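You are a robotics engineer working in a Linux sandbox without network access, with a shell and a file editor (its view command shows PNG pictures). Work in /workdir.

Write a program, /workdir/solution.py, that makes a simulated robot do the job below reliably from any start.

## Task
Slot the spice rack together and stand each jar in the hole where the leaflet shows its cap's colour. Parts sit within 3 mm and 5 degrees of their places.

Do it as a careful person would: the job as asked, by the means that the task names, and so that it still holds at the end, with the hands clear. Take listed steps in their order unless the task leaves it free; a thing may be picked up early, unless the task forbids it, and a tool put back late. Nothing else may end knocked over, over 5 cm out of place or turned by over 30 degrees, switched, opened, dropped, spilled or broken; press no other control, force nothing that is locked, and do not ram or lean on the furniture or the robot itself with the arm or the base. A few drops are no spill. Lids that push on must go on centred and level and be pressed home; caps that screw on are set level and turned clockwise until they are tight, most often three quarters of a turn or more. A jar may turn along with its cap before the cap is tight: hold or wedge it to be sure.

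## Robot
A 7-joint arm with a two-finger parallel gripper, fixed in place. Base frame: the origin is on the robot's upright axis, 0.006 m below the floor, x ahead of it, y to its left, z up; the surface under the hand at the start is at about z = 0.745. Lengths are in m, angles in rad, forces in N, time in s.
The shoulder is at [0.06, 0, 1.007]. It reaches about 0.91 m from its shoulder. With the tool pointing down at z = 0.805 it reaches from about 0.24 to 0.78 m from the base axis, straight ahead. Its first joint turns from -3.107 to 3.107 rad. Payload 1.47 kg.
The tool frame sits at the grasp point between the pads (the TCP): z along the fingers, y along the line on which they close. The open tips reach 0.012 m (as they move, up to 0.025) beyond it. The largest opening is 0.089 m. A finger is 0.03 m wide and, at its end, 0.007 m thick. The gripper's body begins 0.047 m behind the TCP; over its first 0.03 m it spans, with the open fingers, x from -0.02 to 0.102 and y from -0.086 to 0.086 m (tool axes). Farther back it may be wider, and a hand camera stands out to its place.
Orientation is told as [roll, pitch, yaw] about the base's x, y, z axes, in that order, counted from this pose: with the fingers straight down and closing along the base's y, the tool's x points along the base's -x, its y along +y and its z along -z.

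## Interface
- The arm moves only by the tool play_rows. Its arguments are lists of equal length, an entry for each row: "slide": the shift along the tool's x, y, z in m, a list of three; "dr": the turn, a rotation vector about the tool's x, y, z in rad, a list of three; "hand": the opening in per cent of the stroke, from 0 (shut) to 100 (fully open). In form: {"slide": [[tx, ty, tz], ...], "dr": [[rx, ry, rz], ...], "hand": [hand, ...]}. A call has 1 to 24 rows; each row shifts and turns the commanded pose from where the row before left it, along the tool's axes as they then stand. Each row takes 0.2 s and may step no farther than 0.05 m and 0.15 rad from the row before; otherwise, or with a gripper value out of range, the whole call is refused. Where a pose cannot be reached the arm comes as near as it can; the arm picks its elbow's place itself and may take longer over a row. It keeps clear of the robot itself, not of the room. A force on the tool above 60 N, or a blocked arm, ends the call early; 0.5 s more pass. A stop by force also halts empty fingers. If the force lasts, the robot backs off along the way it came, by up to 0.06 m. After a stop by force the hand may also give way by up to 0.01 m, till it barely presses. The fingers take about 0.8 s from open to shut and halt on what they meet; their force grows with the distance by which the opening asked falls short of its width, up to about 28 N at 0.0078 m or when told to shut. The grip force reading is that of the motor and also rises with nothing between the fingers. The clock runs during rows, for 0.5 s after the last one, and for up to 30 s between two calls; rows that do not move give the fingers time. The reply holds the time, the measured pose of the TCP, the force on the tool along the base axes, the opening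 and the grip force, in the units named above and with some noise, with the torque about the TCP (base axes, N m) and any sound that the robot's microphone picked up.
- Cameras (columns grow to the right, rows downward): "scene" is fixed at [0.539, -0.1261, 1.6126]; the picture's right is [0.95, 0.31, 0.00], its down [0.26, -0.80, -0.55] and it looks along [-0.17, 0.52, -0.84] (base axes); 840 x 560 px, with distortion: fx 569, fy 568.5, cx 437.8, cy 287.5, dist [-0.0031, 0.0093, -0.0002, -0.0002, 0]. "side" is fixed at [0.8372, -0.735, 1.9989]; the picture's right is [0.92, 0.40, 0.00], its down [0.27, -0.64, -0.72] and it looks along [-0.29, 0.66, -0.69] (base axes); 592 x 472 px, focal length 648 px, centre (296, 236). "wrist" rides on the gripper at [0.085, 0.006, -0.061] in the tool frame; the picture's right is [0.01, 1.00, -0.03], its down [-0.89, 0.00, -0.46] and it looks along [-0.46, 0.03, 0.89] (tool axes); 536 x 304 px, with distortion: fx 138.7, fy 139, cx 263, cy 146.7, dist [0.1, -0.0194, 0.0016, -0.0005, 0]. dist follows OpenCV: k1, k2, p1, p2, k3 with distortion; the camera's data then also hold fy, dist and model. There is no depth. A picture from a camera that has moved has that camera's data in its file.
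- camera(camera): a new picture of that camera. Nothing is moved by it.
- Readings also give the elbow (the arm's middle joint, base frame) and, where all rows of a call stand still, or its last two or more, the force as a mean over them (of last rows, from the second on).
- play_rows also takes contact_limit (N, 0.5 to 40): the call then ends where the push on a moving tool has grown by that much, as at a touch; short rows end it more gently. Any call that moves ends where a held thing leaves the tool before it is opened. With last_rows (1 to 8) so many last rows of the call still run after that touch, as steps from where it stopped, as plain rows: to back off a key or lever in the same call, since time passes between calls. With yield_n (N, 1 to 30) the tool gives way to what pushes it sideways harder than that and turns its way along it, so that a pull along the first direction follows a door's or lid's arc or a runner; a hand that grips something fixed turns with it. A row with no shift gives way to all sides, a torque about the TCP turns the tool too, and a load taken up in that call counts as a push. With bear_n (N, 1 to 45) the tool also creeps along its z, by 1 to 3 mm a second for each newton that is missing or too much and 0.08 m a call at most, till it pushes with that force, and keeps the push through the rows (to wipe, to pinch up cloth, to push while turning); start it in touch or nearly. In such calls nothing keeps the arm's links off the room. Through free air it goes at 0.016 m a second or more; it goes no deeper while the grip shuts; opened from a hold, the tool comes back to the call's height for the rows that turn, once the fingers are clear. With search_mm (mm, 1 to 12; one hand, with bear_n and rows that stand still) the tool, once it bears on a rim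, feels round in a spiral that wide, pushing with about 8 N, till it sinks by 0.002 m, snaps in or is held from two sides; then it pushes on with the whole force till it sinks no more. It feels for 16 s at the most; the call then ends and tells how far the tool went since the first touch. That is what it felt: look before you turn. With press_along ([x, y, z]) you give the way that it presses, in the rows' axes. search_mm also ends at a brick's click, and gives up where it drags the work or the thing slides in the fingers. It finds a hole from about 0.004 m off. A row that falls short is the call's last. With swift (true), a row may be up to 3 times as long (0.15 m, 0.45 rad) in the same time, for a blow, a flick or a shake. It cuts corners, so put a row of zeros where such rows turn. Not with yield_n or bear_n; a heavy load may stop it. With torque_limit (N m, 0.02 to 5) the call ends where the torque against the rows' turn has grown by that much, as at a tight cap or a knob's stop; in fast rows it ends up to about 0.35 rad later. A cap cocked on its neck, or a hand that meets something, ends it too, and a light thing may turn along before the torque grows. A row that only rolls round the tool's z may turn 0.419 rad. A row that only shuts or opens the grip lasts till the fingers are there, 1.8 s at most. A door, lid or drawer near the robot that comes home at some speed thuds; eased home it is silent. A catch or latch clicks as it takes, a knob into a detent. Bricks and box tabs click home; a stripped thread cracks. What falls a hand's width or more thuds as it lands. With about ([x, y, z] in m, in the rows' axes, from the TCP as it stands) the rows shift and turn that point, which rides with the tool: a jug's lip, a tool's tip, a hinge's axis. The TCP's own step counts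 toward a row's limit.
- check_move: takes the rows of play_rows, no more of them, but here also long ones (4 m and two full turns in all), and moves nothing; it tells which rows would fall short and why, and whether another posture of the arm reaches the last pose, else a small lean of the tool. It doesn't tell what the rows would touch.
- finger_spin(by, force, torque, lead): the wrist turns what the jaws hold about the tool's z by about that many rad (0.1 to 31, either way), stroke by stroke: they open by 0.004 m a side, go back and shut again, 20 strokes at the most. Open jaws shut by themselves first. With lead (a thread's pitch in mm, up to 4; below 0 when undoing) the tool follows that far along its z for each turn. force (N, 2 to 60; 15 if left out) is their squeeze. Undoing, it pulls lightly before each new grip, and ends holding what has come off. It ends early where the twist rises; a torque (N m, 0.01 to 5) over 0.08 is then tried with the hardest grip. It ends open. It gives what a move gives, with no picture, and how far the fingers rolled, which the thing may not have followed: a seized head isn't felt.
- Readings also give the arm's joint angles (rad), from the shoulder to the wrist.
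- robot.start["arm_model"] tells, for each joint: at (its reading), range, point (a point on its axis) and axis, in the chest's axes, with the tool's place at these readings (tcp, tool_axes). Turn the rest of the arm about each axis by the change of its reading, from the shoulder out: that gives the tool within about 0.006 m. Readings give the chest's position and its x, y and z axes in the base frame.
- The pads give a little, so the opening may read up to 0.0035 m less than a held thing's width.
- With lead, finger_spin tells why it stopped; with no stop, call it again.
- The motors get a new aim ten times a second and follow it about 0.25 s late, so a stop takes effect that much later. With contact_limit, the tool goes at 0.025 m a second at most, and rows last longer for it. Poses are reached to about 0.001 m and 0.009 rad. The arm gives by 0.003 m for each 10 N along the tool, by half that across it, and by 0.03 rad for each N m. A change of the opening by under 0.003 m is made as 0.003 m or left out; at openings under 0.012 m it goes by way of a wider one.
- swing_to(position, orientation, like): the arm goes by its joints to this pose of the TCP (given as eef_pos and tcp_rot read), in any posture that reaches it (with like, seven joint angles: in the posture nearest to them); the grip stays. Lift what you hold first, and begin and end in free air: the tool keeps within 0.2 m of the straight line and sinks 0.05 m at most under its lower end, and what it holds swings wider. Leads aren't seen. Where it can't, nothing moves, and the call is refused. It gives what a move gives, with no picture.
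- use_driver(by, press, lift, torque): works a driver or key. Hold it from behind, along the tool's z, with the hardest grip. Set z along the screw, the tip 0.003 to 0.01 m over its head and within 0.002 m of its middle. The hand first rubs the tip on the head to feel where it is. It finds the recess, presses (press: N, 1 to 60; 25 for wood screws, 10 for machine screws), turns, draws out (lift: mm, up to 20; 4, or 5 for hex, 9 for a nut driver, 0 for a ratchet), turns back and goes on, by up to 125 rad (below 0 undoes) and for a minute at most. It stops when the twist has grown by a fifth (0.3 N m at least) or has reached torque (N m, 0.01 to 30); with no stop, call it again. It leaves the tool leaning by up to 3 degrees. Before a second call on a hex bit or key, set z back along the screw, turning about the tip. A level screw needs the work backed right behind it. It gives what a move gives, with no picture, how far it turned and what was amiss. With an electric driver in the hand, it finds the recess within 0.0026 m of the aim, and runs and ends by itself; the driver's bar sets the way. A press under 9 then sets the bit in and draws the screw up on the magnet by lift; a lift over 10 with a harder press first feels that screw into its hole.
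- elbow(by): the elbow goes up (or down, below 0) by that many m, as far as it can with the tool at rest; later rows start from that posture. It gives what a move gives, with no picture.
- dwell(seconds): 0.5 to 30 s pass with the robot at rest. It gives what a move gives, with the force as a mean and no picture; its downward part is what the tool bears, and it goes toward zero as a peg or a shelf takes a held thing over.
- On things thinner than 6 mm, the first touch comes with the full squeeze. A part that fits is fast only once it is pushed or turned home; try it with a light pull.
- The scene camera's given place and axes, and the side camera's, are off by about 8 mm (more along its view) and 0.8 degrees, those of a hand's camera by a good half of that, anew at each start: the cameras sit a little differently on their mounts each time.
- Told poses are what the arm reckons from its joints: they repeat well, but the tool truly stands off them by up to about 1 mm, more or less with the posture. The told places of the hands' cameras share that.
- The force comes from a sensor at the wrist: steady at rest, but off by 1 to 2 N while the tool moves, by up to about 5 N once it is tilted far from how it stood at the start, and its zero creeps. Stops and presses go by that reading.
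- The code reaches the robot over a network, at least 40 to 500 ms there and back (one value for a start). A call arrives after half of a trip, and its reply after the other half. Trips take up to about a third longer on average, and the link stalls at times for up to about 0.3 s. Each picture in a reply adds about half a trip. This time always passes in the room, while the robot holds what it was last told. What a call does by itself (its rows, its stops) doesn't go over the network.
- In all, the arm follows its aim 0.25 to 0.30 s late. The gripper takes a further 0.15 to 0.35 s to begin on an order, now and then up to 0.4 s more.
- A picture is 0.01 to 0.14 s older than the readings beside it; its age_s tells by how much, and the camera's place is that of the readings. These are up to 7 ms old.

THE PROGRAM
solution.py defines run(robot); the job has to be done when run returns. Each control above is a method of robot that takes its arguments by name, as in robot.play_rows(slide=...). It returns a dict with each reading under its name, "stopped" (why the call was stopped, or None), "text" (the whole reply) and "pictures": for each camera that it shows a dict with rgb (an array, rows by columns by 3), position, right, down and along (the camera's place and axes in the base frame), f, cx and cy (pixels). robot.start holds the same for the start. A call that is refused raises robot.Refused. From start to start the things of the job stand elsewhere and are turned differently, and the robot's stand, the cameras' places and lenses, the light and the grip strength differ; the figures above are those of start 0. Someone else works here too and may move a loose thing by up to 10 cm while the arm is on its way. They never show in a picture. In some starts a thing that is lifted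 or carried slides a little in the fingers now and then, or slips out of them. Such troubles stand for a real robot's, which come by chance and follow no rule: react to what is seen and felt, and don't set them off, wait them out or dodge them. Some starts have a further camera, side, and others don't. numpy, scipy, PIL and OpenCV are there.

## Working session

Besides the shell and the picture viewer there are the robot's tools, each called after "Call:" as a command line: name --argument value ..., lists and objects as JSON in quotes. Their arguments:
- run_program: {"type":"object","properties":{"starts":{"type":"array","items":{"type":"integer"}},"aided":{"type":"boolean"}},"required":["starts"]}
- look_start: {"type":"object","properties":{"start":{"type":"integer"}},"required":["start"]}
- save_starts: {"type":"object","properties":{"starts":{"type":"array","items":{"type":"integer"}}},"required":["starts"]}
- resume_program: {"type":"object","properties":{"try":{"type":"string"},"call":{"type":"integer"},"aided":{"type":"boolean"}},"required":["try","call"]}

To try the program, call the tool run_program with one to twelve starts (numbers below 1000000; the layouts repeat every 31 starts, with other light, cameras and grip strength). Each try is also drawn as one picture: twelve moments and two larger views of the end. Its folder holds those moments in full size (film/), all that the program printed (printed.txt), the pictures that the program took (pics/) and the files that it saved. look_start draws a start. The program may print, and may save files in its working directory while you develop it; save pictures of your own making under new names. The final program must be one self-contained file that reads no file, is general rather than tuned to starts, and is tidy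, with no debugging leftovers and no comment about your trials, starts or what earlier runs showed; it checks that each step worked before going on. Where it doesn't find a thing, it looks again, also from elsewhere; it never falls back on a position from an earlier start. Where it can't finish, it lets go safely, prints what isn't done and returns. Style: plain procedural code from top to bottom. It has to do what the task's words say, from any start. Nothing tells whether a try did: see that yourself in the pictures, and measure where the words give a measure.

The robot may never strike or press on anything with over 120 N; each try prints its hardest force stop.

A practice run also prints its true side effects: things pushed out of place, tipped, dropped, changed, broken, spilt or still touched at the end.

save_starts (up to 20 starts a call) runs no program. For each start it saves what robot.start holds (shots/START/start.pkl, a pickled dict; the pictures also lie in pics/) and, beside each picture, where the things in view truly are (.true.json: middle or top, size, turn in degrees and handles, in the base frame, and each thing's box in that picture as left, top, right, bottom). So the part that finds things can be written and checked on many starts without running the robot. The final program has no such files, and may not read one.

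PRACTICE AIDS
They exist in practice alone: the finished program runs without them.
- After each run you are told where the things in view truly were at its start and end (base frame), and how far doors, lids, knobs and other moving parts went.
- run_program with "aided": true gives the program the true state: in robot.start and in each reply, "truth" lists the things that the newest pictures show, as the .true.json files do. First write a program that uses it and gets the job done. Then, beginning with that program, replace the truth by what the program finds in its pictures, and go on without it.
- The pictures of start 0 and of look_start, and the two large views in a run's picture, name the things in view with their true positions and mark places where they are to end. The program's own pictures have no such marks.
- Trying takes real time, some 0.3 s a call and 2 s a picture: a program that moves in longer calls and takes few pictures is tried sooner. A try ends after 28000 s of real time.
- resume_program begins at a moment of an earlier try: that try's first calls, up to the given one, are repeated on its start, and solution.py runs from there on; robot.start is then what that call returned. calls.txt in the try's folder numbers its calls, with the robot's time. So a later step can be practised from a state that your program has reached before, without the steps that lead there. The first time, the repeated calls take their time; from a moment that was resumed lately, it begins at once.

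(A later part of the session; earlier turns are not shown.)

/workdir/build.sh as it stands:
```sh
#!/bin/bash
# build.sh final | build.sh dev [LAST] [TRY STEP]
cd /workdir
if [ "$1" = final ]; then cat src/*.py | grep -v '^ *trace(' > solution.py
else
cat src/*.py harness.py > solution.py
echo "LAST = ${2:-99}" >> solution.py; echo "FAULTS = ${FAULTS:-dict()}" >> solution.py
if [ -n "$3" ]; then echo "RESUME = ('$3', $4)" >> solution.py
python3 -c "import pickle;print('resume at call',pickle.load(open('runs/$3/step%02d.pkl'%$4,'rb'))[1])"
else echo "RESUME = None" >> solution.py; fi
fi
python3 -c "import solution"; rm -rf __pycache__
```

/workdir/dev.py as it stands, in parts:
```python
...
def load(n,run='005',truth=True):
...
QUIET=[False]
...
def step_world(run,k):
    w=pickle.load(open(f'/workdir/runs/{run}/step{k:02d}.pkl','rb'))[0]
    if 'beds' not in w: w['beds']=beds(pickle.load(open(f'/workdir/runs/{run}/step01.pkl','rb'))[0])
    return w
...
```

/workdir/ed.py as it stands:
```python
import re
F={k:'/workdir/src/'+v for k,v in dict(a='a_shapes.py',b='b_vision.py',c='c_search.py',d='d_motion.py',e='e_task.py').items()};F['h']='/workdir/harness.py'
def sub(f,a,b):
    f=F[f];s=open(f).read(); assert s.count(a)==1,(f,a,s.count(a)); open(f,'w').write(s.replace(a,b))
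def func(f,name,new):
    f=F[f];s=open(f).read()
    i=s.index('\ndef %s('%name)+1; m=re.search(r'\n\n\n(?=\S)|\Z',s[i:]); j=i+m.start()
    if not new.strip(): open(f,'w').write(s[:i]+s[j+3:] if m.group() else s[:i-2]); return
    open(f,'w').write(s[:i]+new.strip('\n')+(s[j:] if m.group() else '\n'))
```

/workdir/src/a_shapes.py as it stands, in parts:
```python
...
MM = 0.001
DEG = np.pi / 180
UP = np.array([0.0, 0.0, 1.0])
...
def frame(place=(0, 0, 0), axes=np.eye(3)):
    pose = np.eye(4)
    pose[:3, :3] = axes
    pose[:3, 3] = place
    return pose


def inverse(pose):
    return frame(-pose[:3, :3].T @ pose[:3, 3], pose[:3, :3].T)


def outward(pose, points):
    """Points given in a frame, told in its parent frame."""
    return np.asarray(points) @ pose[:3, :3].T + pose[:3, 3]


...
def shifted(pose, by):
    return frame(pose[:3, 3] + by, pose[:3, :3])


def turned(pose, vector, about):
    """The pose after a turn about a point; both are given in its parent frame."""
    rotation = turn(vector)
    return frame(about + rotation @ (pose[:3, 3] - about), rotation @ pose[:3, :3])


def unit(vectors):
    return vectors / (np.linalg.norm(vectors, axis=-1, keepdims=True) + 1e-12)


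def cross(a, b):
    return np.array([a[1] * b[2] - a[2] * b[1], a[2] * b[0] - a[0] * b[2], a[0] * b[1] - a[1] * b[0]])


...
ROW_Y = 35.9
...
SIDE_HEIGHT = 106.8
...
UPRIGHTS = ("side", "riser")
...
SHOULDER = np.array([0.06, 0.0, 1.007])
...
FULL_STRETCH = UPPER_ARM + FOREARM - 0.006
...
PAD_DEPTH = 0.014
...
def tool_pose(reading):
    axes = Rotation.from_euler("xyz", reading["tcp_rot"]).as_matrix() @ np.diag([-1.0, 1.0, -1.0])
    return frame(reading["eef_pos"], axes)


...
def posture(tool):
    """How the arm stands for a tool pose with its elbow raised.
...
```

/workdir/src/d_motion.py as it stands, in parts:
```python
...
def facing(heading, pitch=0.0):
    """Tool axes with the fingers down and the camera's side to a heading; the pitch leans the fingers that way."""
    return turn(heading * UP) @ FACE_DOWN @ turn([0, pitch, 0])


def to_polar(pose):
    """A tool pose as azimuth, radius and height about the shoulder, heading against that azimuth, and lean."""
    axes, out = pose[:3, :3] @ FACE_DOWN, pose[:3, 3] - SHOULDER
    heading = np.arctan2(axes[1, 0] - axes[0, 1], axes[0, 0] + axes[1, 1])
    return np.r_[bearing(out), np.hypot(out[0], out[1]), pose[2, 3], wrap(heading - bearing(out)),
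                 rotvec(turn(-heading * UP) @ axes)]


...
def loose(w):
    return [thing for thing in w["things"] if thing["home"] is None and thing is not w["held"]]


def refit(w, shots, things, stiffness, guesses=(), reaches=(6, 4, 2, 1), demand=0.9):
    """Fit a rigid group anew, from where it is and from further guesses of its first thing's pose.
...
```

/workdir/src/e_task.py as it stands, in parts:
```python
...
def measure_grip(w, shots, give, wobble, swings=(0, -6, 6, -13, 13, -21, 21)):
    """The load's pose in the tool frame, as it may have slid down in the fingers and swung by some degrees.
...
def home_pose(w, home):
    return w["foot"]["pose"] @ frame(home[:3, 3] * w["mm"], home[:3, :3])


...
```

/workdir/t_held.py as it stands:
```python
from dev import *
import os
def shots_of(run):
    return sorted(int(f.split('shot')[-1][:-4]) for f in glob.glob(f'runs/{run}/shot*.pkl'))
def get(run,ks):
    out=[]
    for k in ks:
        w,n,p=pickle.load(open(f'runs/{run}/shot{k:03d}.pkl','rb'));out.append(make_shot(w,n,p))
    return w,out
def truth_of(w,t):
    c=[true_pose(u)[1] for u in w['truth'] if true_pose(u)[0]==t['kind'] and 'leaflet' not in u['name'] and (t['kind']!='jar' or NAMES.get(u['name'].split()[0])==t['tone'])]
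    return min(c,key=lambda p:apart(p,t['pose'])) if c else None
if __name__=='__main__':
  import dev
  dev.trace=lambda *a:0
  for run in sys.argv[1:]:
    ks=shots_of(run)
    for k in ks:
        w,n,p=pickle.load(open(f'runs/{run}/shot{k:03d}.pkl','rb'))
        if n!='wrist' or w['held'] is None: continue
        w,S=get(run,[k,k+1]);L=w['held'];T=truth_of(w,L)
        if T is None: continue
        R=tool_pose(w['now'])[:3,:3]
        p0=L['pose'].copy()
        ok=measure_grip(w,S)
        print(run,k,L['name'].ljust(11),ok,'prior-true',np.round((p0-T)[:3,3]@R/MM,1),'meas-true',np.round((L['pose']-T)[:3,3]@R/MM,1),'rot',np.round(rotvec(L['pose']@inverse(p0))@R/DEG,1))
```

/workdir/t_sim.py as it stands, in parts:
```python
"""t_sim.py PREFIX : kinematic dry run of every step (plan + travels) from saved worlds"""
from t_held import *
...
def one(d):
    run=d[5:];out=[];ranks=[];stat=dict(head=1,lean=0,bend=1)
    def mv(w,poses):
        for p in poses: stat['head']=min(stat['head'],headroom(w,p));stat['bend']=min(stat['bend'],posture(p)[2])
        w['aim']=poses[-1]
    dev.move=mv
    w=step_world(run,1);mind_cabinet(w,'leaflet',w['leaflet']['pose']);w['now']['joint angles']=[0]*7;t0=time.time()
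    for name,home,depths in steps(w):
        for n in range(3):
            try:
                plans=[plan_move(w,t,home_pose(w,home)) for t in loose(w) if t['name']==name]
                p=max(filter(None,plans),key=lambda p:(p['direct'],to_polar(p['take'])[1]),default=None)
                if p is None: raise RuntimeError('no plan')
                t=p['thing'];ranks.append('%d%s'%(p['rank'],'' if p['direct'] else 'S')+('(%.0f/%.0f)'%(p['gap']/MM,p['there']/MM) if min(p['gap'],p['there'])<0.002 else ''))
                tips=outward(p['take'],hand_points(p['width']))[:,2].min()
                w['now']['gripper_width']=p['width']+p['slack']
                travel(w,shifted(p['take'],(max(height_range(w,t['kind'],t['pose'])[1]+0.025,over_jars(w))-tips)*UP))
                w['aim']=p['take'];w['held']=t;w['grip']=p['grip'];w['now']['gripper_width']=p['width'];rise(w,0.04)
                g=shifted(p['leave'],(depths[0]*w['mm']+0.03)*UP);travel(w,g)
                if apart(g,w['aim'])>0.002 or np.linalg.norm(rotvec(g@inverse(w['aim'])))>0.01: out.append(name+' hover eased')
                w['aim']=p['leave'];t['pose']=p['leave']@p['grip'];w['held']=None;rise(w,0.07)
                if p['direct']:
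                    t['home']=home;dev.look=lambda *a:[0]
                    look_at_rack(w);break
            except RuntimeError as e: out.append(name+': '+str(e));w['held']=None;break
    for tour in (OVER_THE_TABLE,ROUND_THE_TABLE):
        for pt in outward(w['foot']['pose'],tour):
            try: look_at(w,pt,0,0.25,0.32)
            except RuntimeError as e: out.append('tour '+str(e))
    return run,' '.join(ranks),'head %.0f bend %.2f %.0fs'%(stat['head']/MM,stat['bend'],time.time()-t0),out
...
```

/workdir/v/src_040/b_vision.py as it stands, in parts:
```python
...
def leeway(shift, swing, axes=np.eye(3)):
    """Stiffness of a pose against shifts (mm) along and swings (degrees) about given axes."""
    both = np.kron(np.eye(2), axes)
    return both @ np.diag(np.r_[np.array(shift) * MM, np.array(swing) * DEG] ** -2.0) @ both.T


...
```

```bash
cd /workdir && grep -n "def merit" -A32 src/c_search.py; grep -n "ENOUGH\b.*=\|PLAIN.*=" src/*.py; cat > t_len2.py <<'E'
"""recovery of a lengthwise error in measure_grip"""
from t_held import *
from multiprocessing import Pool
QUIET[0]=True
def one(d):
    run=d[5:];out='';errs=[];ks=shots_of(run);done={}
    for k in ks:
        w,n,p=pickle.load(open(f'{d}/shot{k:03d}.pkl','rb'))
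        L=w['held']
        if L is None or L['kind']=='jar' or n!='scene' or not w['truth']: continue
        i=[j for j,t in enumerate(w['things']) if t is L][0]
        up=L['kind'] in UPRIGHTS
        if up and k-1 in ks or (i in done and not(up and '28' in run)): continue
        done[i]=1
        w,S=get(run,[k] if up else [k-1,k]);L=w['held'];T=truth_of(w,L);p0=L['pose'];r=[]
        if T is None: continue
        for dx in (0,-15,-8,8,15):
            L['pose']=p0@frame([dx*MM,0,0])
            measure_grip(w,S,4,0.04 if up else 0.3)
            r.append(round(float((L['pose']-T)[:3,3]@L['pose'][:3,0]/MM)))
        errs.append((L['kind'],r))
        if max(map(abs,r))>2: out+=' %s%d%s'%(L['name'][:3],k,r)
    return run+out,errs
if __name__=='__main__':
    E=[]
    for s,e in Pool(2).imap(one,sorted(glob.glob('runs/03[89]*')+glob.glob('runs/043*'))): print(s,flush=True);E+=e
    for kind in ('side','riser','shelf','holder'):
        a=np.abs([r for k,r in E if k==kind]);print(kind,len(a),(a>2).sum(0))
E
time python3 t_len2.py
```

```text
165:def merit(w, shots, thing):
166-    """How well a thing that has just been fitted is borne out by its edges and, away from glare, by its colour."""
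167-    if thing["kind"] == "shelf" and thing["home"] is None and shows_holes(w, shots, thing):
168-        return 0.0
169-    doubt = np.percentile(tone_misfit([colours_of(w, shots, thing)], TONES[thing["tone"]]), 30) / 30
170-    if has_fallen(thing):
171-        if thing["kind"] == "jar":
172-            doubt += np.clip(-0.05 - cap_contrast(w, shots, thing), 0, 0.2)
173-        else:
174-            doubt += min(0.05 + 12 * len(shots) / (thing["shown"] + 1), 0.5)
175-    return thing["support"] * np.exp(-doubt)
176-
177-
178-def best_match(w, shots, thing, poses, stiffness):
179-    """Fit a thing from each of several poses; gives the best merit and its pose."""
180-    trials = [(0, None)]
181-    for pose in poses:
182-        thing["pose"] = pose
183-        fit(w, shots, [([thing], stiffness)], (6, 4, 2, 1))
184-        if not overlaps(w, thing, thing["pose"]):
185-            trials.append((merit(w, shots, thing), thing["pose"]))
186-    thing["pose"] = None
187-    trace("match", thing["name"], len(trials) - 1, np.argmax([t[0] for t in trials]), np.round(sorted(t[0] for t in trials)[::-1][:6], 2))
188-    return max(trials, key=lambda trial: trial[0])
189-
190-
191-def in_the_open(w, place):
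192-    """Whether a place lies neither at the robot's base nor behind the leaflet's face."""
193-    if w["leaflet"]["pose"] is not None:
194-        x, _, z = inward(w["leaflet"]["pose"], place)
195-        if abs(x) < SHAPES["leaflet"]["half"][0] * w["mm"] and z < 0:
196-            return False
197-    return np.hypot(place[0], place[1]) > 0.2
src/c_search.py:42:ENOUGH = {"foot": 0.55, "holder": 0.45, "shelf": 0.4, "side": 0.35, "riser": 0.4, "jar": 0.4, "plan": 0.6}
src/c_search.py:43:PLAIN = {"foot": 0.72, "holder": 0.6, "shelf": 0.55, "side": 0.47, "riser": 0.55, "jar": 0.62}
038_start101 sid41[0, -11, 0, 0, 17] sid68[1, -14, 0, 1, 16] ris93[0, -16, 0, 7, 15] she119[0, -17, -7, 0, 0] hol155[0, -15, 0, 2, 15] hol206[1, -15, 0, 1, 15]
038_start104 sid43[0, -20, 0, 0, 14] ris97[1, -14, 1, 1, 17] she126[-1, -17, -8, -1, 14] hol185[0, -16, 0, 0, 14] hol221[-1, -16, -1, -1, 14]
038_start108 sid40[0, -15, 0, 0, 15] sid67[-1, -15, -1, 0, 16] ris93[0, -13, 0, 0, 14] she137[-1, -16, -8, 4, 1] hol172[0, -15, 0, 0, 15] hol203[0, -15, 0, 0, 15]
038_start112 sid48[0, -13, 0, 0, 15] sid76[0, -10, 0, 0, 18] ris118[-1, -17, -9, 0, 15] hol180[0, -3, 0, 0, 15] hol239[1, 0, 1, 1, 16]
038_start113 sid65[1, -14, 0, 1, 16] sid94[0, -13, 0, 0, 4] ris123[-1, -15, -6, 7, 9] she150[0, -17, -11, 4, 14] hol185[0, -15, 0, 0, 15] hol228[0, -17, 0, 4, 15]
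038_start97 sid44[-1, -14, -1, 0, 19] sid71[-1, -16, -1, -1, 16] ris96[0, -10, -10, 8, 16] she124[0, -16, -8, 8, 16] hol161[0, -6, 0, 8, 15] hol188[0, -6, 0, 6, 15]
039_start124 sid44[0, -12, 0, 0, 2] sid71[0, -19, 0, 1, 16] ris98[0, -13, -7, 0, 17] she124[0, -15, -4, 9, 15] hol163[0, -15, 0, 0, 15] hol191[0, -16, 0, 3, 14]
039_start126 sid45[0, -12, 0, 1, 17] sid73[1, -13, 1, 1, 6] ris104[1, -20, -11, 1, 14] she132[0, 0, 0, 4, 15] hol167[0, -15, 0, 0, 15] hol194[0, 0, 0, 0, 15]
039_start127 sid52[0, -14, 0, 0, 11] ris129[0, -14, 0, 1, 17] she158[0, -18, -7, 0, 0] hol198[0, -15, -2, 0, 15] hol225[0, -15, -1, 0, 15]
039_start129 sid68[0, 0, 0, 0, 14] ris95[1, -14, 0, 1, 12] she123[0, -5, -5, 3, 3] hol158[0, -15, 0, 2, 15] hol185[0, -15, 0, 0, 15]
039_start130 sid42[1, -13, -3, 1, 16] sid70[1, -19, 1, 1, 16] ris95[0, -17, 0, 9, 14] she121[1, -14, -10, 10, 17] hol156[1, -15, 1, 1, 16] hol199[1, -14, 1, 5, 16]
039_start134 sid42[0, -14, 0, 0, 0] sid69[0, -19, 0, 0, 0] ris94[0, -19, -8, 0, 17] she120[2, -15, -5, 2, 18] hol227[-1, -16, -1, -1, 14] hol270[-1, -15, -1, 2, 15]
039_start137 sid41[0, -14, 0, 0, 14] sid69[0, -17, 0, 0, 15] ris94[0, -14, 0, 0, 14] she121[0, -15, -1, 3, 3] hol156[0, -15, 0, 0, 15] hol183[0, -15, -1, 0, 15]
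039_start138 sid42[0, -14, 0, 1, 16] sid69[0, -14, 0, 0, 15] ris95[-1, -18, -1, -1, 15] she130[0, -15, -5, 0, 16] hol167[0, -15, 0, 1, 15] hol194[0, -15, 0, 0, 15]
039_start140 sid72[0, -13, -1, 0, 13] ris97[0, -21, 0, 0, 12] she123[1, -14, 1, 1, 1] hol166[1, -14, 1, 1, 16] hol197[1, -15, 1, 1, 15]
039_start141 sid49[0, -14, 0, 0, 15] sid76[0, -15, 0, 0, 12] ris102[0, -13, 0, 8, 20] she131[0, -15, -6, 5, 1] hol166[0, -15, 0, 0, 15] hol193[0, -15, 0, 0, 15]
039_start142 sid46[0, -15, 0, 1, 14] sid73[0, -15, 0, 0, 3] ris98[1, -12, 1, 1, 19] she127[-1, -13, -12, 4, -1] hol163[0, -15, 0, 0, 15] hol210[0, -1, 0, 0, 15]
039_start145 sid44[0, -13, 0, 0, 0] sid71[0, -10, 0, 0, 4] ris96[0, -11, -9, 0, 9] she124[-1, -13, -6, -1, 15] hol159[-1, -15, -1, 0, 15] hol191[-1, -16, -1, -1, 14]
043_start27 sid41[1, -10, 1, 1, 15] sid94[1, -12, 1, 1, 15] ris119[0, -14, 0, 1, 15] she148[0, -16, 0, 0, 15] hol184[0, -15, 0, 0, 15] hol219[0, -15, 0, 0, 15]
043_start28 sid42[0, -14, -1, 9, 10] sid69[0, -15, 0, 0, 2] ris94[-18, -28, -18, -1, -1] ris100[-16, -30, -16, 0, 1] ris125[-16, -29, -28, -1, 0] ris149[-15, -26, -26, -1, -1] ris173[-23, -24, -23, 0, 0] ris203[0, -10, -8, 0, 13] she231[-1, -16, -5, 3, -1] hol267[0, -16, -1, 0, 14] hol294[-1, -16, -2, 3, 14]
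043_start30 sid42[0, -15, 0, 0, 15] sid97[0, 0, 0, 0, 16] ris127[0, -14, 0, 1, 15] she162[0, 0, 0, 0, 6] hol197[0, -15, -1, 0, 15] hol225[0, -15, -7, 0, 15]
side 42 [ 0 36  1  1 33]
riser 26 [ 5 26 13  5 21]
shelf 21 [ 0 18 15 11 13]
holder 42 [ 0 39  1  6 42]
real	5m12.677s
user	10m4.103s
sys	0m0.986s
```

```bash
cd /workdir && cat > /tmp/e.py <<'E'
import sys; sys.path.insert(0,'/workdir')
from ed import *
func('e','measure_grip','''
def measure_grip(w, shots, give, wobble, swings=(0, -6, 6, -13, 13, -21, 21)):
    """The load's pose in the tool frame, as it may have slid in the fingers and swung by some degrees.

    Give and wobble are its leeway along and across the pads, in millimetres and degrees.
    """
    tool, load = tool_pose(w["now"]), w["held"]
    stiffness = leeway([give, wobble, 4], [wobble, give, 0.7 * wobble], tool[:3, :3])
    guesses = [turned(shifted(load["pose"], -sag * MM * UP), swing * DEG * tool[:3, 1], outward(tool, PAD_DEPTH * UP))
               for swing in swings for sag in range(0, 40, 8)]
    refit(w, shots, [load], stiffness, guesses[1:])
    if give > 1:
        guesses = [shifted(load["pose"], slide * MM * cross(UP, tool[:3, 1])) for slide in range(-24, 25, 6) if slide]
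        refit(w, shots, [load], stiffness, guesses)
    return inverse(tool) @ load["pose"]
''')
E
python3 /tmp/e.py; time timeout 578 python3 t_len2.py
```

```text
038_start101
038_start104
038_start108
038_start112
038_start113
038_start97
039_start124
039_start126
039_start127
039_start129 she123[0, 0, 0, 3, 3]
039_start130
039_start134
039_start137
039_start138
039_start140
039_start141 she131[1, 1, -6, 5, 1]
039_start142
039_start145 ris96[0, -9, -9, 0, 0]
043_start27
043_start28 ris100[0, -31, 0, 1, 1]
043_start30 she162[0, 0, 0, 0, 5]
side 42 [0 0 0 0 0]
riser 26 [0 2 1 0 0]
shelf 21 [0 0 1 2 2]
holder 42 [0 0 0 0 0]
real	6m36.878s
user	12m44.625s
sys	0m1.531s
```

```bash
cd /workdir && for r in 28 30; do grep -B7 -A3 "SETBACK.*slipped" runs/043_start$r/trace.txt | cut -c1-200; done; grep -E "plan|SETBACK" runs/043_start30/trace.txt | cut -c1-170
```

```text
[348] refit orange jar 1.92 [76] [ 0.2 -0.2  0.1] [-0.6  0.2  0. ]
[348] sits orange jar [-0.8  0.5  0.3] [ 0.7 -0.1 -0. ]
[348] STEP 9 brown jar real 880 cpu 92 sim 700 [1.014, 0.616, 0.428, 1.262, -0.253, 1.316, -1.269]
[348] plan brown jar direct rank 0 gap 12.0 there 11.5 slack 0.02 take [ 0.88  0.47  0.83 -0.08 -0.   -0.  ] leave [1.23 0.63 0.89 1.48 0.   0.  ]
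[351] refit brown jar 1.47 [109] [-0.7  0.4  0. ] [ 0. -0. -0.]
[355] gripped 0.0347 0.0337 [-0.6, -0.3, 0.4] [0.06, -0.09, 0.01]
[356] STOPPED stopped in row 5: the held thing left the tool; the commanded pose is now the measured one
[356] SETBACK the brown jar has slipped out of the fingers
[367] refit foot 1.72 [596, 205, 120, 45, 1709, 1334, 391] [ 0.  -0.1 -0. ] [-0. -0.  0.]
[367] refit red jar 1.97 [213] [ 0.3  0.8 -0.4] [ 0. -0.  0.]
[367] refit green jar 2.17 [257] [ 0.1 -0.2 -0.2] [-0. -0.  0.]
[245] refit side 1.76 [117] [0.  0.  0.5] [ 0.7 -0.   0. ]
[245] refit side 1.7 [71] [ 0.  -0.  -0.1] [0.5 0.  0. ]
[245] STEP 7 blue jar real 581 cpu 77 sim 460 [0.7, 0.756, 0.314, 1.119, -0.227, 1.196, 0.098]
[245] plan blue jar direct rank 3 gap 5.3 there 12.0 slack 0.008 take [ 0.68  0.58  0.84 -2.33 -0.   -0.35] leave [ 1.17  0.7   0.9   0.   -0.   -0.35]
[249] refit blue jar 2.13 [71] [-0.1  0.2  0. ] [ 0. -0. -0.]
[253] gripped 0.0361 0.0352 [0.1, -0.2, 0.3] [0.04, 0.03, 0.0]
[254] STOPPED stopped in row 5: the held thing left the tool; the commanded pose is now the measured one
[254] SETBACK the blue jar has slipped out of the fingers
[266] refit foot 1.73 [613, 237, 132, 50, 1664, 1737, 468] [-0.1  0.1  0. ] [-0.  0. -0.]
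[266] refit red jar 1.8 [270] [ 0.1 -0.2 -1.1] [-0.  0. -0.]
[266] refit orange jar 2.16 [219] [ 0. -0.  0.] [ 0. -0.  0.]
--
[345] refit black jar 1.95 [24] [ 0.4 -0.3 -0.5] [ 0.2  0.2 -0. ]
[345] sits black jar [-0.7  0.2 -0.3] [-0. -0. -0.]
[345] STEP 11 teal jar real 790 cpu 97 sim 648 [0.677, 0.848, 0.187, 0.923, 0.49, 1.408, -1.679]
[345] plan teal jar direct rank 3 gap 12.0 there 10.9 slack 0.02 take [ 0.58  0.59  0.83  0.02  0.   -0.35] leave [ 0.93  0.69  0.9  -1.5  -0.   -0.35]
[348] refit teal jar 1.57 [45] [-0.1  0.   0. ] [-0.  0. -0.]
[352] gripped 0.0363 0.0352 [0.1, 0.0, 0.2] [-0.05, -0.03, 0.02]
[354] STOPPED stopped in row 4: the held thing left the tool; the commanded pose is now the measured one
[354] SETBACK the teal jar has slipped out of the fingers
[365] refit foot 1.62 [611, 246, 99, 42, 1596, 920, 399] [ 0.   0.1 -0.1] [ 0.  0. -0.]
[365] refit red jar 1.79 [246] [ 0.2 -0.2 -0.2] [-0.  0.  0.]
[365] refit yellow jar 2.12 [259] [-0.1  0.2 -0.1] [ 0. -0.  0.]
[29] match plan 5 1 [0.94 0.69 0.42 0.3  0.19 0.  ]
[29] plan side STOP rank 0 gap 10.3 there 11.5 slack 0.02 take [1.3  0.69 0.84 2.84 0.   0.  ] leave [ 1.02  0.68  0.83 -1.62  0.    0.  ]
[54] plan side direct rank 2 gap 11.5 there 12.0 slack 0.02 take [ 1.02  0.68  0.83 -1.62  0.   -0.34] leave [ 1.21  0.7   0.83 -0.24  0.   -0.35]
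[84] plan side direct rank 0 gap 10.4 there 12.0 slack 0.02 take [ 1.37  0.56  0.84  2.76 -0.   -0.  ] leave [ 0.87  0.68  0.83  0.11  0.   -0.  ]
[116] plan riser direct rank 0 gap 11.5 there 6.0 slack 0.02 take [ 1.1   0.52  0.81  1.42  0.   -0.  ] leave [ 1.08  0.67  0.81  1.48 -0.   -0.  ]
[151] plan shelf direct rank 1 gap 6.0 there 3.4 slack 0.008 take [ 1.51  0.71  0.78 -0.48 -0.   -0.  ] leave [ 1.05  0.69  0.83 -1.62  0.    0.  ]
[186] plan holder direct rank 0 gap 8.5 there 1.2 slack 0.02 take [ 1.39  0.69  0.78 -0.46  0.   -0.  ] leave [ 1.01  0.62  0.8  -1.58  0.    0.  ]
[213] plan holder direct rank 0 gap 7.2 there 11.5 slack 0.02 take [ 1.11  0.46  0.78  1.34 -0.    0.  ] leave [ 1.01  0.69  0.86 -1.58  0.    0.  ]
[245] plan blue jar direct rank 3 gap 5.3 there 12.0 slack 0.008 take [ 0.68  0.58  0.84 -2.33 -0.   -0.35] leave [ 1.17  0.7   0.9   0.   -0.   -0.35]
[254] SETBACK the blue jar has slipped out of the fingers
[266] plan blue jar direct rank 4 gap 4.0 there 11.4 slack 0.008 take [0.68 0.58 0.83 0.83 0.   0.35] leave [ 1.16  0.7   0.9  -1.74 -0.    0.35]
[285] plan orange jar direct rank 3 gap 12.0 there 11.3 slack 0.02 take [ 0.41  0.47  0.84 -0.13  0.   -0.35] leave [ 1.1   0.69  0.9   1.47  0.   -0.35]
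[306] plan brown jar direct rank 0 gap 12.0 there 11.5 slack 0.02 take [ 0.67  0.51  0.82 -0.07  0.   -0.  ] leave [ 1.05  0.69  0.89 -1.62 -0.    0.  ]
[327] plan black jar direct rank 5 gap 10.2 there 9.2 slack 0.02 take [ 0.94  0.79  0.83 -0.02  0.   -0.61] leave [ 0.97  0.69  0.9   1.42  0.   -0.61]
[345] plan teal jar direct rank 3 gap 12.0 there 10.9 slack 0.02 take [ 0.58  0.59  0.83  0.02  0.   -0.35] leave [ 0.93  0.69  0.9  -1.5  -0.   -0.35]
[354] SETBACK the teal jar has slipped out of the fingers
[365] plan teal jar STOP rank 14 gap -0.5 there 11.4 slack 0.008 take [ 0.61  0.64  0.78  0.37  0.17 -0.01] leave [ 1.4   0.67  0.78  1.62 -0.   -0.  ]
[382] plan teal jar direct rank 7 gap 11.5 there 7.9 slack 0.02 take [ 1.44  0.67  0.78 -1.56  0.01 -0.78] leave [ 0.9   0.69  0.88 -1.65 -0.    0.79]
[402] plan red jar direct rank 3 gap 12.0 there 12.0 slack 0.02 take [ 0.51  0.73  0.83 -0.02 -0.   -0.35] leave [ 1.19  0.63  0.85 -0.02  0.   -0.35]
[422] plan purple jar direct rank 2 gap 12.0 there 3.3 slack 0.02 take [ 0.75  0.66  0.84  0.03  0.   -0.  ] leave [ 1.12  0.63  0.85  0.92  0.   -0.  ]
[441] plan green jar direct rank 6 gap 12.0 there 4.8 slack 0.02 take [ 0.72  0.81  0.82 -0.33  0.   -0.79] leave [ 1.04  0.62  0.84  1.18  0.   -0.79]
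[462] plan pink jar direct rank 2 gap 12.0 there 3.4 slack 0.02 take [ 0.54  0.54  0.84 -0.11 -0.   -0.  ] leave [ 0.98  0.62  0.85  1.06  0.   -0.  ]
[481] plan yellow jar direct rank 2 gap 12.0 there 3.6 slack 0.02 take [ 0.71  0.61  0.84 -0.11 -0.    0.  ] leave [ 0.91  0.62  0.85  1.13  0.   -0.  ]
```

```bash
cd /workdir && FAULTS="dict(pitch=[30])" ./build.sh dev 6
```

```text
(no output)
```

Call:
run_program --starts '[28,19]' --aided true

```text
start 28: the program ran to its end; ended at 443 s after 220 calls; force stops 0; side effects: none; picture: runs/044_start28/film.png
truly, at the start (base frame, m): spice rack foot middle [0.257, 0.556, 0.756], turned -25.0 degrees; stepped side middle [0.014, 0.598, 0.804], turned 141.0 degrees; jar holder middle [-0.047, 0.734, 0.765], turned 44.0 degrees; stepped side middle [0.102, 0.706, 0.804], turned 141.0 degrees; jar holder middle [0.015, 0.689, 0.765], turned -131.0 degrees; riser board middle [0.143, 0.455, 0.783], turned 135.0 degrees; step shelf middle [0.098, 0.414, 0.765], turned -49.0 degrees; turmeric jar middle [0.39, 0.323, 0.794], turned 67.0 degrees; chilli jar middle [0.257, 0.221, 0.787], turned -5.0 degrees; cumin jar middle [0.36, 0.363, 0.794], turned 84.0 degrees; salt jar middle [0.261, 0.306, 0.794], turned -81.0 degrees; ginger jar middle [0.407, 0.401, 0.794], turned -36.0 degrees; paprika jar middle [0.552, 0.523, 0.787], turned -179.0 degrees; basil jar middle [0.375, 0.206, 0.787], turned -133.0 degrees; sumac jar middle [0.466, 0.441, 0.794], turned 56.0 degrees; garlic jar middle [0.331, 0.292, 0.794], turned -173.0 degrees
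truly, at the end (base frame, m): spice rack foot middle [0.257, 0.556, 0.756], turned -25.0 degrees; stepped side middle [0.36, 0.509, 0.803], turned -25.0 degrees; jar holder middle [0.243, 0.526, 0.793], turned -25.0 degrees; stepped side middle [0.155, 0.603, 0.803], turned -25.0 degrees; jar holder middle [0.272, 0.586, 0.841], turned 155.0 degrees; riser board middle [0.264, 0.569, 0.781], turned 155.0 degrees; step shelf middle [0.271, 0.587, 0.813], turned 155.0 degrees; turmeric jar middle [0.39, 0.323, 0.794], turned 67.0 degrees; chilli jar middle [0.257, 0.221, 0.787], turned -5.0 degrees; cumin jar middle [0.36, 0.363, 0.794], turned 84.0 degrees; salt jar middle [0.261, 0.306, 0.794], turned -81.0 degrees; ginger jar middle [0.407, 0.401, 0.794], turned -36.0 degrees; paprika jar middle [0.552, 0.523, 0.787], turned -179.0 degrees; basil jar middle [0.375, 0.206, 0.787], turned -133.0 degrees; sumac jar middle [0.466, 0.441, 0.794], turned 56.0 degrees; garlic jar middle [0.331, 0.292, 0.794], turned -173.0 degrees
CRASH SystemError('last step')

start 19: the program ran to its end; ended at 747 s after 302 calls; force stops 0; side effects: none; picture: runs/044_start19/film.png
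truly, at the start (base frame, m): spice rack foot middle [0.557, 0.243, 0.742], turned -91.0 degrees; stepped side middle [0.413, 0.438, 0.796], turned 89.0 degrees; jar holder middle [0.493, 0.586, 0.752], turned -8.0 degrees; stepped side middle [0.568, 0.435, 0.796], turned 89.0 degrees; jar holder middle [0.468, 0.029, 0.752], turned -4.0 degrees; riser board middle [0.476, -0.045, 0.773], turned 4.0 degrees; step shelf middle [0.491, 0.505, 0.752], turned 172.0 degrees; garlic jar middle [0.428, 0.226, 0.784], turned -133.0 degrees; chilli jar middle [0.317, -0.057, 0.777], turned -163.0 degrees; cumin jar middle [0.362, 0.22, 0.784], turned -147.0 degrees; pepper jar middle [0.529, -0.09, 0.777], turned 72.0 degrees; ginger jar middle [0.341, 0.351, 0.784], turned 113.0 degrees; paprika jar middle [0.693, 0.128, 0.777], turned 40.0 degrees; basil jar middle [0.345, 0.131, 0.784], turned 111.0 degrees; turmeric jar middle [0.418, 0.16, 0.784], turned -24.0 degrees; sumac jar middle [0.788, -0.078, 0.777], turned 24.0 degrees
truly, at the end (base frame, m): spice rack foot middle [0.56, 0.243, 0.742], turned -92.0 degrees; stepped side middle [0.557, 0.117, 0.794], turned -92.0 degrees; jar holder middle [0.523, 0.244, 0.784], turned 88.0 degrees; stepped side middle [0.564, 0.369, 0.794], turned -92.0 degrees; jar holder middle [0.468, 0.029, 0.752], turned -4.0 degrees; riser board middle [0.577, 0.243, 0.771], turned 88.0 degrees; step shelf middle [0.598, 0.242, 0.806], turned -92.0 degrees; garlic jar middle [0.428, 0.226, 0.784], turned -133.0 degrees; chilli jar middle [0.317, -0.057, 0.777], turned -163.0 degrees; cumin jar middle [0.362, 0.22, 0.784], turned -147.0 degrees; pepper jar middle [0.529, -0.09, 0.777], turned 72.0 degrees; ginger jar middle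 [0.341, 0.351, 0.784], turned 113.0 degrees; paprika jar middle [0.693, 0.128, 0.777], turned 40.0 degrees; basil jar middle [0.345, 0.131, 0.784], turned 111.0 degrees; turmeric jar middle [0.418, 0.16, 0.784], turned -24.0 degrees; sumac jar middle [0.788, -0.078, 0.777], turned 24.0 degrees
Setback: there is no way to take hold of the holder.
Setback: there is no way to take hold of the holder.
Setback: there is no way to take hold of the holder.
Setback: there is no way to take hold of the holder.
CRASH SystemError('last step')
```

```bash
cd /workdir && FAULTS="dict(pitch=[45])" ./build.sh dev 6
```

```text
(no output)
```

Call:
run_program --starts '[9,3]' --aided true

```text
start 9: the program ran to its end; ended at 719 s after 313 calls; force stops 0; side effects: none; picture: runs/045_start9/film.png
truly, at the start (base frame, m): spice rack foot middle [0.28, 0.551, 0.752], turned -46.0 degrees; stepped side middle [-0.004, 0.564, 0.804], turned 135.0 degrees; jar holder middle [-0.051, 0.717, 0.762], turned 55.0 degrees; stepped side middle [0.084, 0.671, 0.804], turned 136.0 degrees; jar holder middle [0.006, 0.66, 0.762], turned 53.0 degrees; riser board middle [0.17, 0.436, 0.782], turned 140.0 degrees; step shelf middle [0.124, 0.382, 0.762], turned -35.0 degrees; salt jar middle [0.41, 0.296, 0.793], turned 60.0 degrees; chilli jar middle [0.377, 0.356, 0.793], turned 121.0 degrees; cumin jar middle [0.367, 0.684, 0.785], turned 12.0 degrees; pepper jar middle [0.445, 0.538, 0.785], turned -159.0 degrees; ginger jar middle [0.362, 0.269, 0.793], turned 113.0 degrees; paprika jar middle [0.62, 0.498, 0.785], turned -169.0 degrees; sumac jar middle [0.232, 0.23, 0.785], turned -16.0 degrees; basil jar middle [0.523, 0.311, 0.785], turned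 92.0 degrees; garlic jar middle [0.324, 0.199, 0.793], turned 3.0 degrees
truly, at the end (base frame, m): spice rack foot middle [0.28, 0.555, 0.752], turned -46.0 degrees; stepped side middle [0.362, 0.468, 0.802], turned -46.0 degrees; jar holder middle [-0.051, 0.717, 0.762], turned 55.0 degrees; stepped side middle [0.198, 0.641, 0.802], turned -46.0 degrees; jar holder middle [0.006, 0.661, 0.762], turned 53.0 degrees; riser board middle [0.291, 0.566, 0.78], turned 134.0 degrees; step shelf middle [0.305, 0.579, 0.813], turned -47.0 degrees; salt jar middle [0.41, 0.296, 0.793], turned 60.0 degrees; chilli jar middle [0.377, 0.356, 0.793], turned 121.0 degrees; cumin jar middle [0.367, 0.684, 0.785], turned 12.0 degrees; pepper jar middle [0.445, 0.538, 0.785], turned -159.0 degrees; ginger jar middle [0.362, 0.269, 0.793], turned 113.0 degrees; paprika jar middle [0.62, 0.498, 0.785], turned -169.0 degrees; sumac jar middle [0.232, 0.23, 0.785], turned -16.0 degrees; basil jar middle [0.523, 0.311, 0.785], turned 92.0 degrees; garlic jar middle [0.324, 0.199, 0.793], turned 3.0 degrees
Setback: there is no way to take hold of the holder.
Setback: there is no way to take hold of the holder.
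Setback: there is no way to take hold of the holder.
Setback: there is no way to take hold of the holder.
Setback: there is no way to take hold of the holder.
Setback: there is no way to take hold of the holder.
Setback: there is no way to take hold of the holder.
Setback: there is no way to take hold of the holder.
Not done: holder, holder, blue jar, orange jar, brown jar, black jar, teal jar, red jar, purple jar, green jar, pink jar, yellow jar.

start 3: the program ran to its end; ended at 791 s after 339 calls; force stops 0; side effects: none; picture: runs/045_start3/film.png
truly, at the start (base frame, m): spice rack foot middle [0.444, 0.514, 0.745], turned -52.0 degrees; stepped side middle [0.178, 0.548, 0.801], turned 133.0 degrees; jar holder middle [0.136, 0.712, 0.755], turned 40.0 degrees; stepped side middle [0.295, 0.657, 0.801], turned 133.0 degrees; jar holder middle [0.275, 0.383, 0.755], turned -49.0 degrees; riser board middle [0.329, 0.436, 0.777], turned 136.0 degrees; step shelf middle [0.193, 0.649, 0.755], turned -138.0 degrees; basil jar middle [0.359, 0.187, 0.781], turned 136.0 degrees; chilli jar middle [0.455, 0.147, 0.788], turned 57.0 degrees; cumin jar middle [0.645, 0.284, 0.788], turned 40.0 degrees; sumac jar middle [0.424, 0.251, 0.788], turned 167.0 degrees; ginger jar middle [0.508, 0.194, 0.788], turned 121.0 degrees; paprika jar middle [0.617, 0.517, 0.781], turned -173.0 degrees; garlic jar middle [0.553, 0.239, 0.788], turned -163.0 degrees; salt jar middle [0.61, 0.337, 0.788], turned -119.0 degrees; turmeric jar middle [0.508, 0.277, 0.788], turned -165.0 degrees
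truly, at the end (base frame, m): spice rack foot middle [0.447, 0.517, 0.745], turned -52.0 degrees; stepped side middle [0.528, 0.415, 0.799], turned -52.0 degrees; jar holder middle [0.152, 0.697, 0.755], turned 40.0 degrees; stepped side middle [0.367, 0.62, 0.799], turned -52.0 degrees; jar holder middle [0.276, 0.383, 0.755], turned -49.0 degrees; riser board middle [0.461, 0.528, 0.774], turned 128.0 degrees; step shelf middle [0.213, 0.63, 0.755], turned -138.0 degrees; basil jar middle [0.359, 0.187, 0.781], turned 136.0 degrees; chilli jar middle [0.455, 0.147, 0.788], turned 57.0 degrees; cumin jar middle [0.645, 0.284, 0.788], turned 40.0 degrees; sumac jar middle [0.424, 0.251, 0.788], turned 167.0 degrees; ginger jar middle [0.508, 0.194, 0.788], turned 121.0 degrees; paprika jar middle [0.617, 0.517, 0.781], turned -173.0 degrees; garlic jar middle [0.553, 0.239, 0.788], turned -163.0 degrees; salt jar middle [0.61, 0.337, 0.788], turned -119.0 degrees; turmeric jar middle [0.508, 0.277, 0.788], turned -165.0 degrees
Setback: there is no way to take hold of the shelf.
Setback: there is no way to take hold of the shelf.
Setback: there is no way to take hold of the shelf.
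Setback: there is no way to take hold of the shelf.
Setback: there is no way to take hold of the shelf.
Setback: there is no way to take hold of the shelf.
Setback: there is no way to take hold of the shelf.
Setback: there is no way to take hold of the shelf.
Not done: shelf, holder, holder, green jar, orange jar, brown jar, purple jar, teal jar, red jar, pink jar, blue jar, yellow jar, black jar.
```

```bash
cd /workdir && for d in runs/044* runs/045*; do echo $d; awk '/STEP 3 /,0' $d/trace.txt | grep -E "plan |SETBACK|FORCE|touched|sits|gripped|STOPPED|SOUND|down" | cut -c1-170; grep -c peck $d/trace.txt; done
```

```text
runs/044_start19
[90] plan riser direct rank 1 gap 12.0 there 11.7 slack 0.02 take [-0.11  0.42  0.8   0.18 -0.   -0.  ] leave [ 0.44  0.57  0.8   1.11 -0.    0.  ]
[97] gripped 0.0064 0.0062 [0.3, 0.0, 0.0] [0.01, -0.1, -0.01]
[108] down [0.4 1.  0.4] [-0.2, -0.1, -0.5] [0.01, -0.04, -0.01]
[115] sits riser [-1.4  0.4 -0.2] [0.4 0.1 0. ]
[115] plan shelf direct rank 0 gap 7.1 there 3.9 slack 0.008 take [ 0.87  0.66  0.77 -1.01  0.   -0.52] leave [ 0.41  0.59  0.82  1.13 -0.   -0.52]
[122] gripped 0.056 0.0558 [0.5, -0.5, 0.4] [-0.02, -0.03, 0.0]
[144] down [0.7 0.4 0.3] [-0.6, -0.2, 0.4] [0.11, -0.03, -0.04]
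[151] sits shelf [0.2 0.5 0.6] [-0.1  0.2 -0.1]
[151] plan holder direct rank 0 gap 8.9 there 2.6 slack 0.02 take [ 0.94  0.73  0.77 -1.08  0.   -0.52] leave [ 0.47  0.52  0.8   1.07 -0.   -0.52]
[158] gripped 0.056 0.0558 [0.4, -0.2, -0.3] [-0.06, 0.01, 0.01]
[172] down [0.2 0.2 0.4] [-0.7, -0.4, 0.2] [0.09, -0.09, -0.09]
[179] sits holder [-0.  -0.4  0.4] [ 0.  -0.1 -0.1]
[179] plan holder None
[195] plan holder None
[211] plan holder None
[227] plan holder None
[227] SETBACK there is no way to take hold of the holder
[248] plan holder None
[248] SETBACK there is no way to take hold of the holder
[269] plan holder None
[269] SETBACK there is no way to take hold of the holder
[291] plan holder None
[291] SETBACK there is no way to take hold of the holder
12
runs/044_start28
[84] plan riser direct rank 0 gap 11.8 there 10.3 slack 0.02 take [ 1.43  0.48  0.81  0.91 -0.    0.  ] leave [1.27 0.61 0.81 1.44 0.   0.  ]
[91] gripped 0.0056 0.0056 [-0.3, -0.3, 0.1] [0.08, 0.0, -0.01]
[102] down [-0.1  0.2 -0.3] [-0.2, -0.6, 0.8] [0.04, -0.05, 0.0]
[109] sits riser [-0.2  0.4 -0.3] [ 0.4 -0.   0. ]
[109] plan shelf direct rank 0 gap 3.5 there 3.2 slack 0.02 take [ 1.49  0.42  0.78 -2.35  0.   -0.52] leave [ 1.21  0.62  0.83  1.49  0.   -0.52]
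[117] gripped 0.0499 0.05 [-0.7, 0.1, 0.0] [0.08, -0.05, 0.03]
[143] down [0.2 0.4 0.1] [0.3, -0.4, 0.6] [0.03, -0.09, -0.03]
[150] sits shelf [0.6 0.  0.4] [0.1 0.  0.1]
[150] plan holder direct rank 0 gap 3.3 there 0.4 slack 0.02 take [ 1.72  0.74  0.78 -0.95 -0.   -0.52] leave [ 1.25  0.56  0.81 -1.68  0.   -0.52]
[157] gripped 0.0499 0.05 [-0.3, -0.2, 0.5] [0.02, -0.01, -0.02]
[178] down [-0.2  0.4  0.7] [-0.6, -0.3, 0.5] [-0.03, -0.09, -0.02]
[185] sits holder [-0.3 -0.3  0.4] [-0.  -0.1  0.2]
[185] plan holder direct rank 0 gap 3.8 there 11.5 slack 0.02 take [ 1.64  0.69  0.78 -0.79 -0.   -0.52] leave [ 1.23  0.62  0.86 -1.67 -0.   -0.52]
[192] gripped 0.0499 0.05 [-0.4, -0.1, 0.4] [0.0, -0.06, -0.05]
[213] down [0.7 0.3 0.9] [-0.5, -0.3, 0.7] [0.02, -0.08, 0.03]
[220] sits holder [ 0.3 -0.3  0.4] [ 0.1 -0.1 -0.1]
19
runs/045_start3
[108] plan riser direct rank 1 gap 11.6 there 11.6 slack 0.02 take [ 1.02  0.51  0.8   1.36  0.   -0.  ] leave [ 0.92  0.66  0.8   1.32 -0.    0.  ]
[115] gripped 0.0064 0.0064 [-0.3, 0.0, 0.0] [-0.09, -0.05, -0.03]
[126] down [1.  0.5 0.3] [-0.1, 0.1, 0.1] [-0.07, 0.01, 0.0]
[133] sits riser [ 0.3  0.4 -0.2] [ 0.5 -0.   0.1]
[133] plan shelf None
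[148] plan shelf None
[163] plan shelf None
[178] plan shelf None
[178] SETBACK there is no way to take hold of the shelf
[201] plan shelf None
[201] SETBACK there is no way to take hold of the shelf
[224] plan shelf None
[224] SETBACK there is no way to take hold of the shelf
[246] plan shelf None
[246] SETBACK there is no way to take hold of the shelf
[257] plan shelf None
[257] SETBACK there is no way to take hold of the shelf
[280] plan shelf None
[280] SETBACK there is no way to take hold of the shelf
[304] plan shelf None
[304] SETBACK there is no way to take hold of the shelf
[326] plan shelf None
[326] SETBACK there is no way to take hold of the shelf
9
runs/045_start9
[95] plan riser direct rank 0 gap 11.7 there 5.6 slack 0.02 take [1.37 0.46 0.81 1.06 0.   0.  ] leave [ 1.22  0.62  0.81  1.11 -0.    0.  ]
[102] gripped 0.006 0.0059 [0.2, -0.3, 0.5] [0.06, 0.06, -0.01]
[113] down [-0.4  1.6 -0.6] [0.5, 0.1, 0.6] [-0.05, 0.05, -0.03]
[120] sits riser [-0.9  0.1 -0.3] [-0.1  0.1  0.1]
[120] plan shelf direct rank 0 gap 6.7 there 3.6 slack 0.02 take [ 1.39  0.38  0.78  1.15 -0.   -0.79] leave [ 1.16  0.63  0.83  1.17 -0.   -0.79]
[127] gripped 0.0528 0.0527 [0.2, -0.4, 0.5] [0.03, -0.02, -0.02]
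[148] down [-0.6  0.3  0.3] [0.2, 0.2, 0.4] [0.03, -0.06, -0.03]
[156] sits shelf [ 0.2 -0.1  0.4] [ 0.   0.1 -0.1]
[156] plan holder None
[156] SETBACK there is no way to take hold of the holder
[177] plan holder None
[177] SETBACK there is no way to take hold of the holder
[199] plan holder None
[199] SETBACK there is no way to take hold of the holder
[221] plan holder None
[221] SETBACK there is no way to take hold of the holder
[232] plan holder None
[232] SETBACK there is no way to take hold of the holder
[255] plan holder None
[255] SETBACK there is no way to take hold of the holder
[277] plan holder None
[277] SETBACK there is no way to take hold of the holder
[300] plan holder None
[300] SETBACK there is no way to take hold of the holder
10
```

```bash
cd /workdir && python3 - <<'E'
s=open('t_sim.py').read()
s=s.replace("w=step_world(run,1);mind_cabinet","""w=step_world(run,1)
    if len(sys.argv)>2:
        dr,rot,spin=map(float,sys.argv[2:5]);c=w['foot']['pose'][:3,3]
        M=turned(shifted(turned(np.eye(4),spin*UP,c),dr*unit((c-SHOULDER)*[1,1,0])),rot*UP,SHOULDER)
        for t in w['things']+[w['leaflet']]: t['pose']=M@t['pose']
        w['beds']=[M@b for b in w['beds']];w['middle']=outward(M,w['middle'])
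        place=home_pose(w, frame([0, ROW_Y, SIDE_HEIGHT]))[:3, 3] + 0.07 * UP;spare = FULL_STRETCH - posture(frame(place, facing(0)))[1]
        if spare<0.004: w['foot']['pose']=shifted(w['foot']['pose'],(0.012-spare)*unit((SHOULDER - place) * [1, 1, 0]));out.append('drawn %.3f'%(0.012-spare))
    mind_cabinet""")
s=s.replace("if p is None: raise RuntimeError('no plan')","if p is None: raise RuntimeError('no plan %s'%[np.round(to_polar(t['pose'])[:2],2).tolist() for t in loose(w) if t['name']==name])")
open('t_sim.py','w').write(s)
E
(python3 t_sim.py all 0.04 0.1 0.1 > /tmp/s1.txt; python3 t_sim.py all -0.05 -0.1 -0.15 > /tmp/s2.txt) > /dev/null 2>&1 &
sleep 575; cat /tmp/s1.txt
```

```text
039_start124 0 0 0 0 0(7/1) 0 0 0 0 0 0 3 2 2 2 3 head 0 bend 0.30 34s []
036_start94 0 0 0 0 0(8/1) 0 0 0 3 0 0 3 2 2 2 3 head 22 bend 0.38 31s []
039_start126 0 0 1 0 0 1 0 0 3 0 0 0 3 3 6 3 head 0 bend 0.12 30s []
039_start127 2 0 1 0 0 0 3 3 3 0 0 5 3 3 3 5 head 62 bend 0.18 27s ['drawn 0.034']
038_start97 0 0 0 0 0(3/1) 0 0 0 0 0 0 0 2 2 2 2 head 0 bend 0.41 34s []
039_start129 0 0 0 0 0(7/1) 0 0 0 3 0 0 0 2 2 2 2 head 0 bend 0.54 32s []
039_start130 8 0 0 0 0(7/1) 3 13S 7 3 3 0 0 5 2 2 2 1 head 91 bend 0.20 93s []
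036_start100 0 0 0 0 0(5/1) 0 0 0 0 0 0 3 2 2 2 2 head 0 bend 0.31 32s []
038_start101 0 0 1 0 0 0 0 0 3 0 0 0 2 2 2 3 head 4 bend 0.21 29s []
036_start102 8 0 0 0 0(8/2) 0 3 0 3 3 0 5 2 2 2 2 head 2 bend 0.18 31s []
039_start134 0 0 1 0 0 0 16S 7 0 3 0 0 6 6 6 6 3 head 1 bend 0.12 111s []
038_start104 0 0 1 0 0(11/2) 0 0 0 0 0 0 0 6 6 6 5 head 0 bend 0.12 33s []
039_start137 0 0 1 0 0 0 0 0 0 0 0 3 6 3(-2/2) 3 head 1 bend 0.22 196s ['black jar: no plan [[0.62, 0.91]]']
039_start138 0 0 0 0 0(7/1) 0 0 0 0 0 0 0 2 2 2 2 head 0 bend 0.47 32s []
038_start108 0 0 1 0 0 0 0 0 3 0 0 0 3 3 3 0 head 0 bend 0.21 31s []
039_start140 0 0 0 0 0(8/1) 0 0 0 0 3 0 0 2 6 2 2 head 11 bend 0.22 34s []
039_start141 0 0 1 0 0 0 0 0 3 0 0 0 2 3 2 0 head 0 bend 0.28 30s []
039_start142 0 0 0 0 0(9/1) 0 0 0 3 0 0 5 2 2 2 3 head 1 bend 0.19 33s []
038_start112 0 0 1 0 3 0 0 0 0 0 0 0 3 3 3 3 head 0 bend 0.20 29s []
038_start113 0 0 1 0 0(10/2) 0 3 0 0 3 3 6 6 6 6 3 head 3 bend 0.12 30s []
039_start145 0 0 0 0 0(6/0) 0 0 0 0 0 3 0 1 2 3 head 38 bend 0.36 106s ['orange jar: no plan [[0.6, 0.91]]']
041_start22 0 0 0 0 0(10/2) 0 0 0 0 3 0 0 2 2 2 3 head 3 bend 0.60 32s []
041_start23 0 0 1 0 0 0 0 0 0 0 0 0 2 3 2 3 head 0 bend 0.25 31s []
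```

```bash
sleep 500; tail -n +29 /tmp/s1.txt; cat /tmp/s2.txt
```

```text
041_start29 0 0 0 0 0(8/1) 0 6 0 3 0 0 3 2 2 2 7 head 4 bend 0.26 33s []
041_start30 14 0 0 1 0(8/1) 0 0 0 0 5 3 5 8 11 2 2 head 128 bend 0.24 31s ['drawn 0.050']
039_start124 0 0 0 0 0(7/0) 0 0 0 0 0 0 0 2 2 6 1 head 0 bend 0.18 39s []
036_start94 0 0 0 0 0(8/1) 0 0 0 0 0 0 0 2 2 2 2 head 0 bend 0.46 36s []
039_start126 0 0 1 0 0 1 0 0 0 0 0 0 3 3 3 3 head 0 bend 0.21 33s []
039_start127 0 0 1 0 0 0 0 0 0 0 0 0 2 3 3 0 head 0 bend 0.21 29s []
038_start97 0 0 0 6 0(4/1) 0 3 0 0 0 0 0 2 2 2 2 head 1 bend 0.39 35s []
039_start129 0 0 0 0 0(7/1) 0 0 0 0 0 0 0 3(11/1) 5S 2 2 2 head 0 bend 0.18 41s []
039_start130 0 0 0 0 0(7/1) 3 13S 7 0 0 0 0 0 2 2 2 1 head 2 bend 0.44 118s []
036_start100 0 0 0 0 0(5/1) 0 0 3 0 0 0 0 2 2 6 2 head 1 bend 0.23 36s []
038_start101 0 0 1 0 0 0 1 0 0 0 0 0 3 2 2 3 head 1 bend 0.35 33s []
036_start102 0 0 0 0 0(8/2) 0 0 0 0 0 0 0 3(12/1) 2 3(12/1) 2 head 0 bend 0.36 36s []
039_start134 0 0 1 0 0 0 13S 7 0 0 0 0 3 3 3 6 3 head 0 bend 0.19 115s []
038_start104 0 0 1 0 0(11/2) 3 0 0 0 0 0 0 2 2 6 3 head 1 bend 0.13 37s []
039_start137 0 0 1 0 0 0 3 0 0 0 0 0 6 6 6 3 head 1 bend 0.20 34s []
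039_start138 0 0 0 0 0(8/1) 0 0 0 0 0 0 0 2 2 3(11/1) 3 head 1 bend 0.36 36s []
038_start108 0 0 1 0 0 3 0 0 0 0 0 1 3 3 3 0 head 0 bend 0.22 32s []
```

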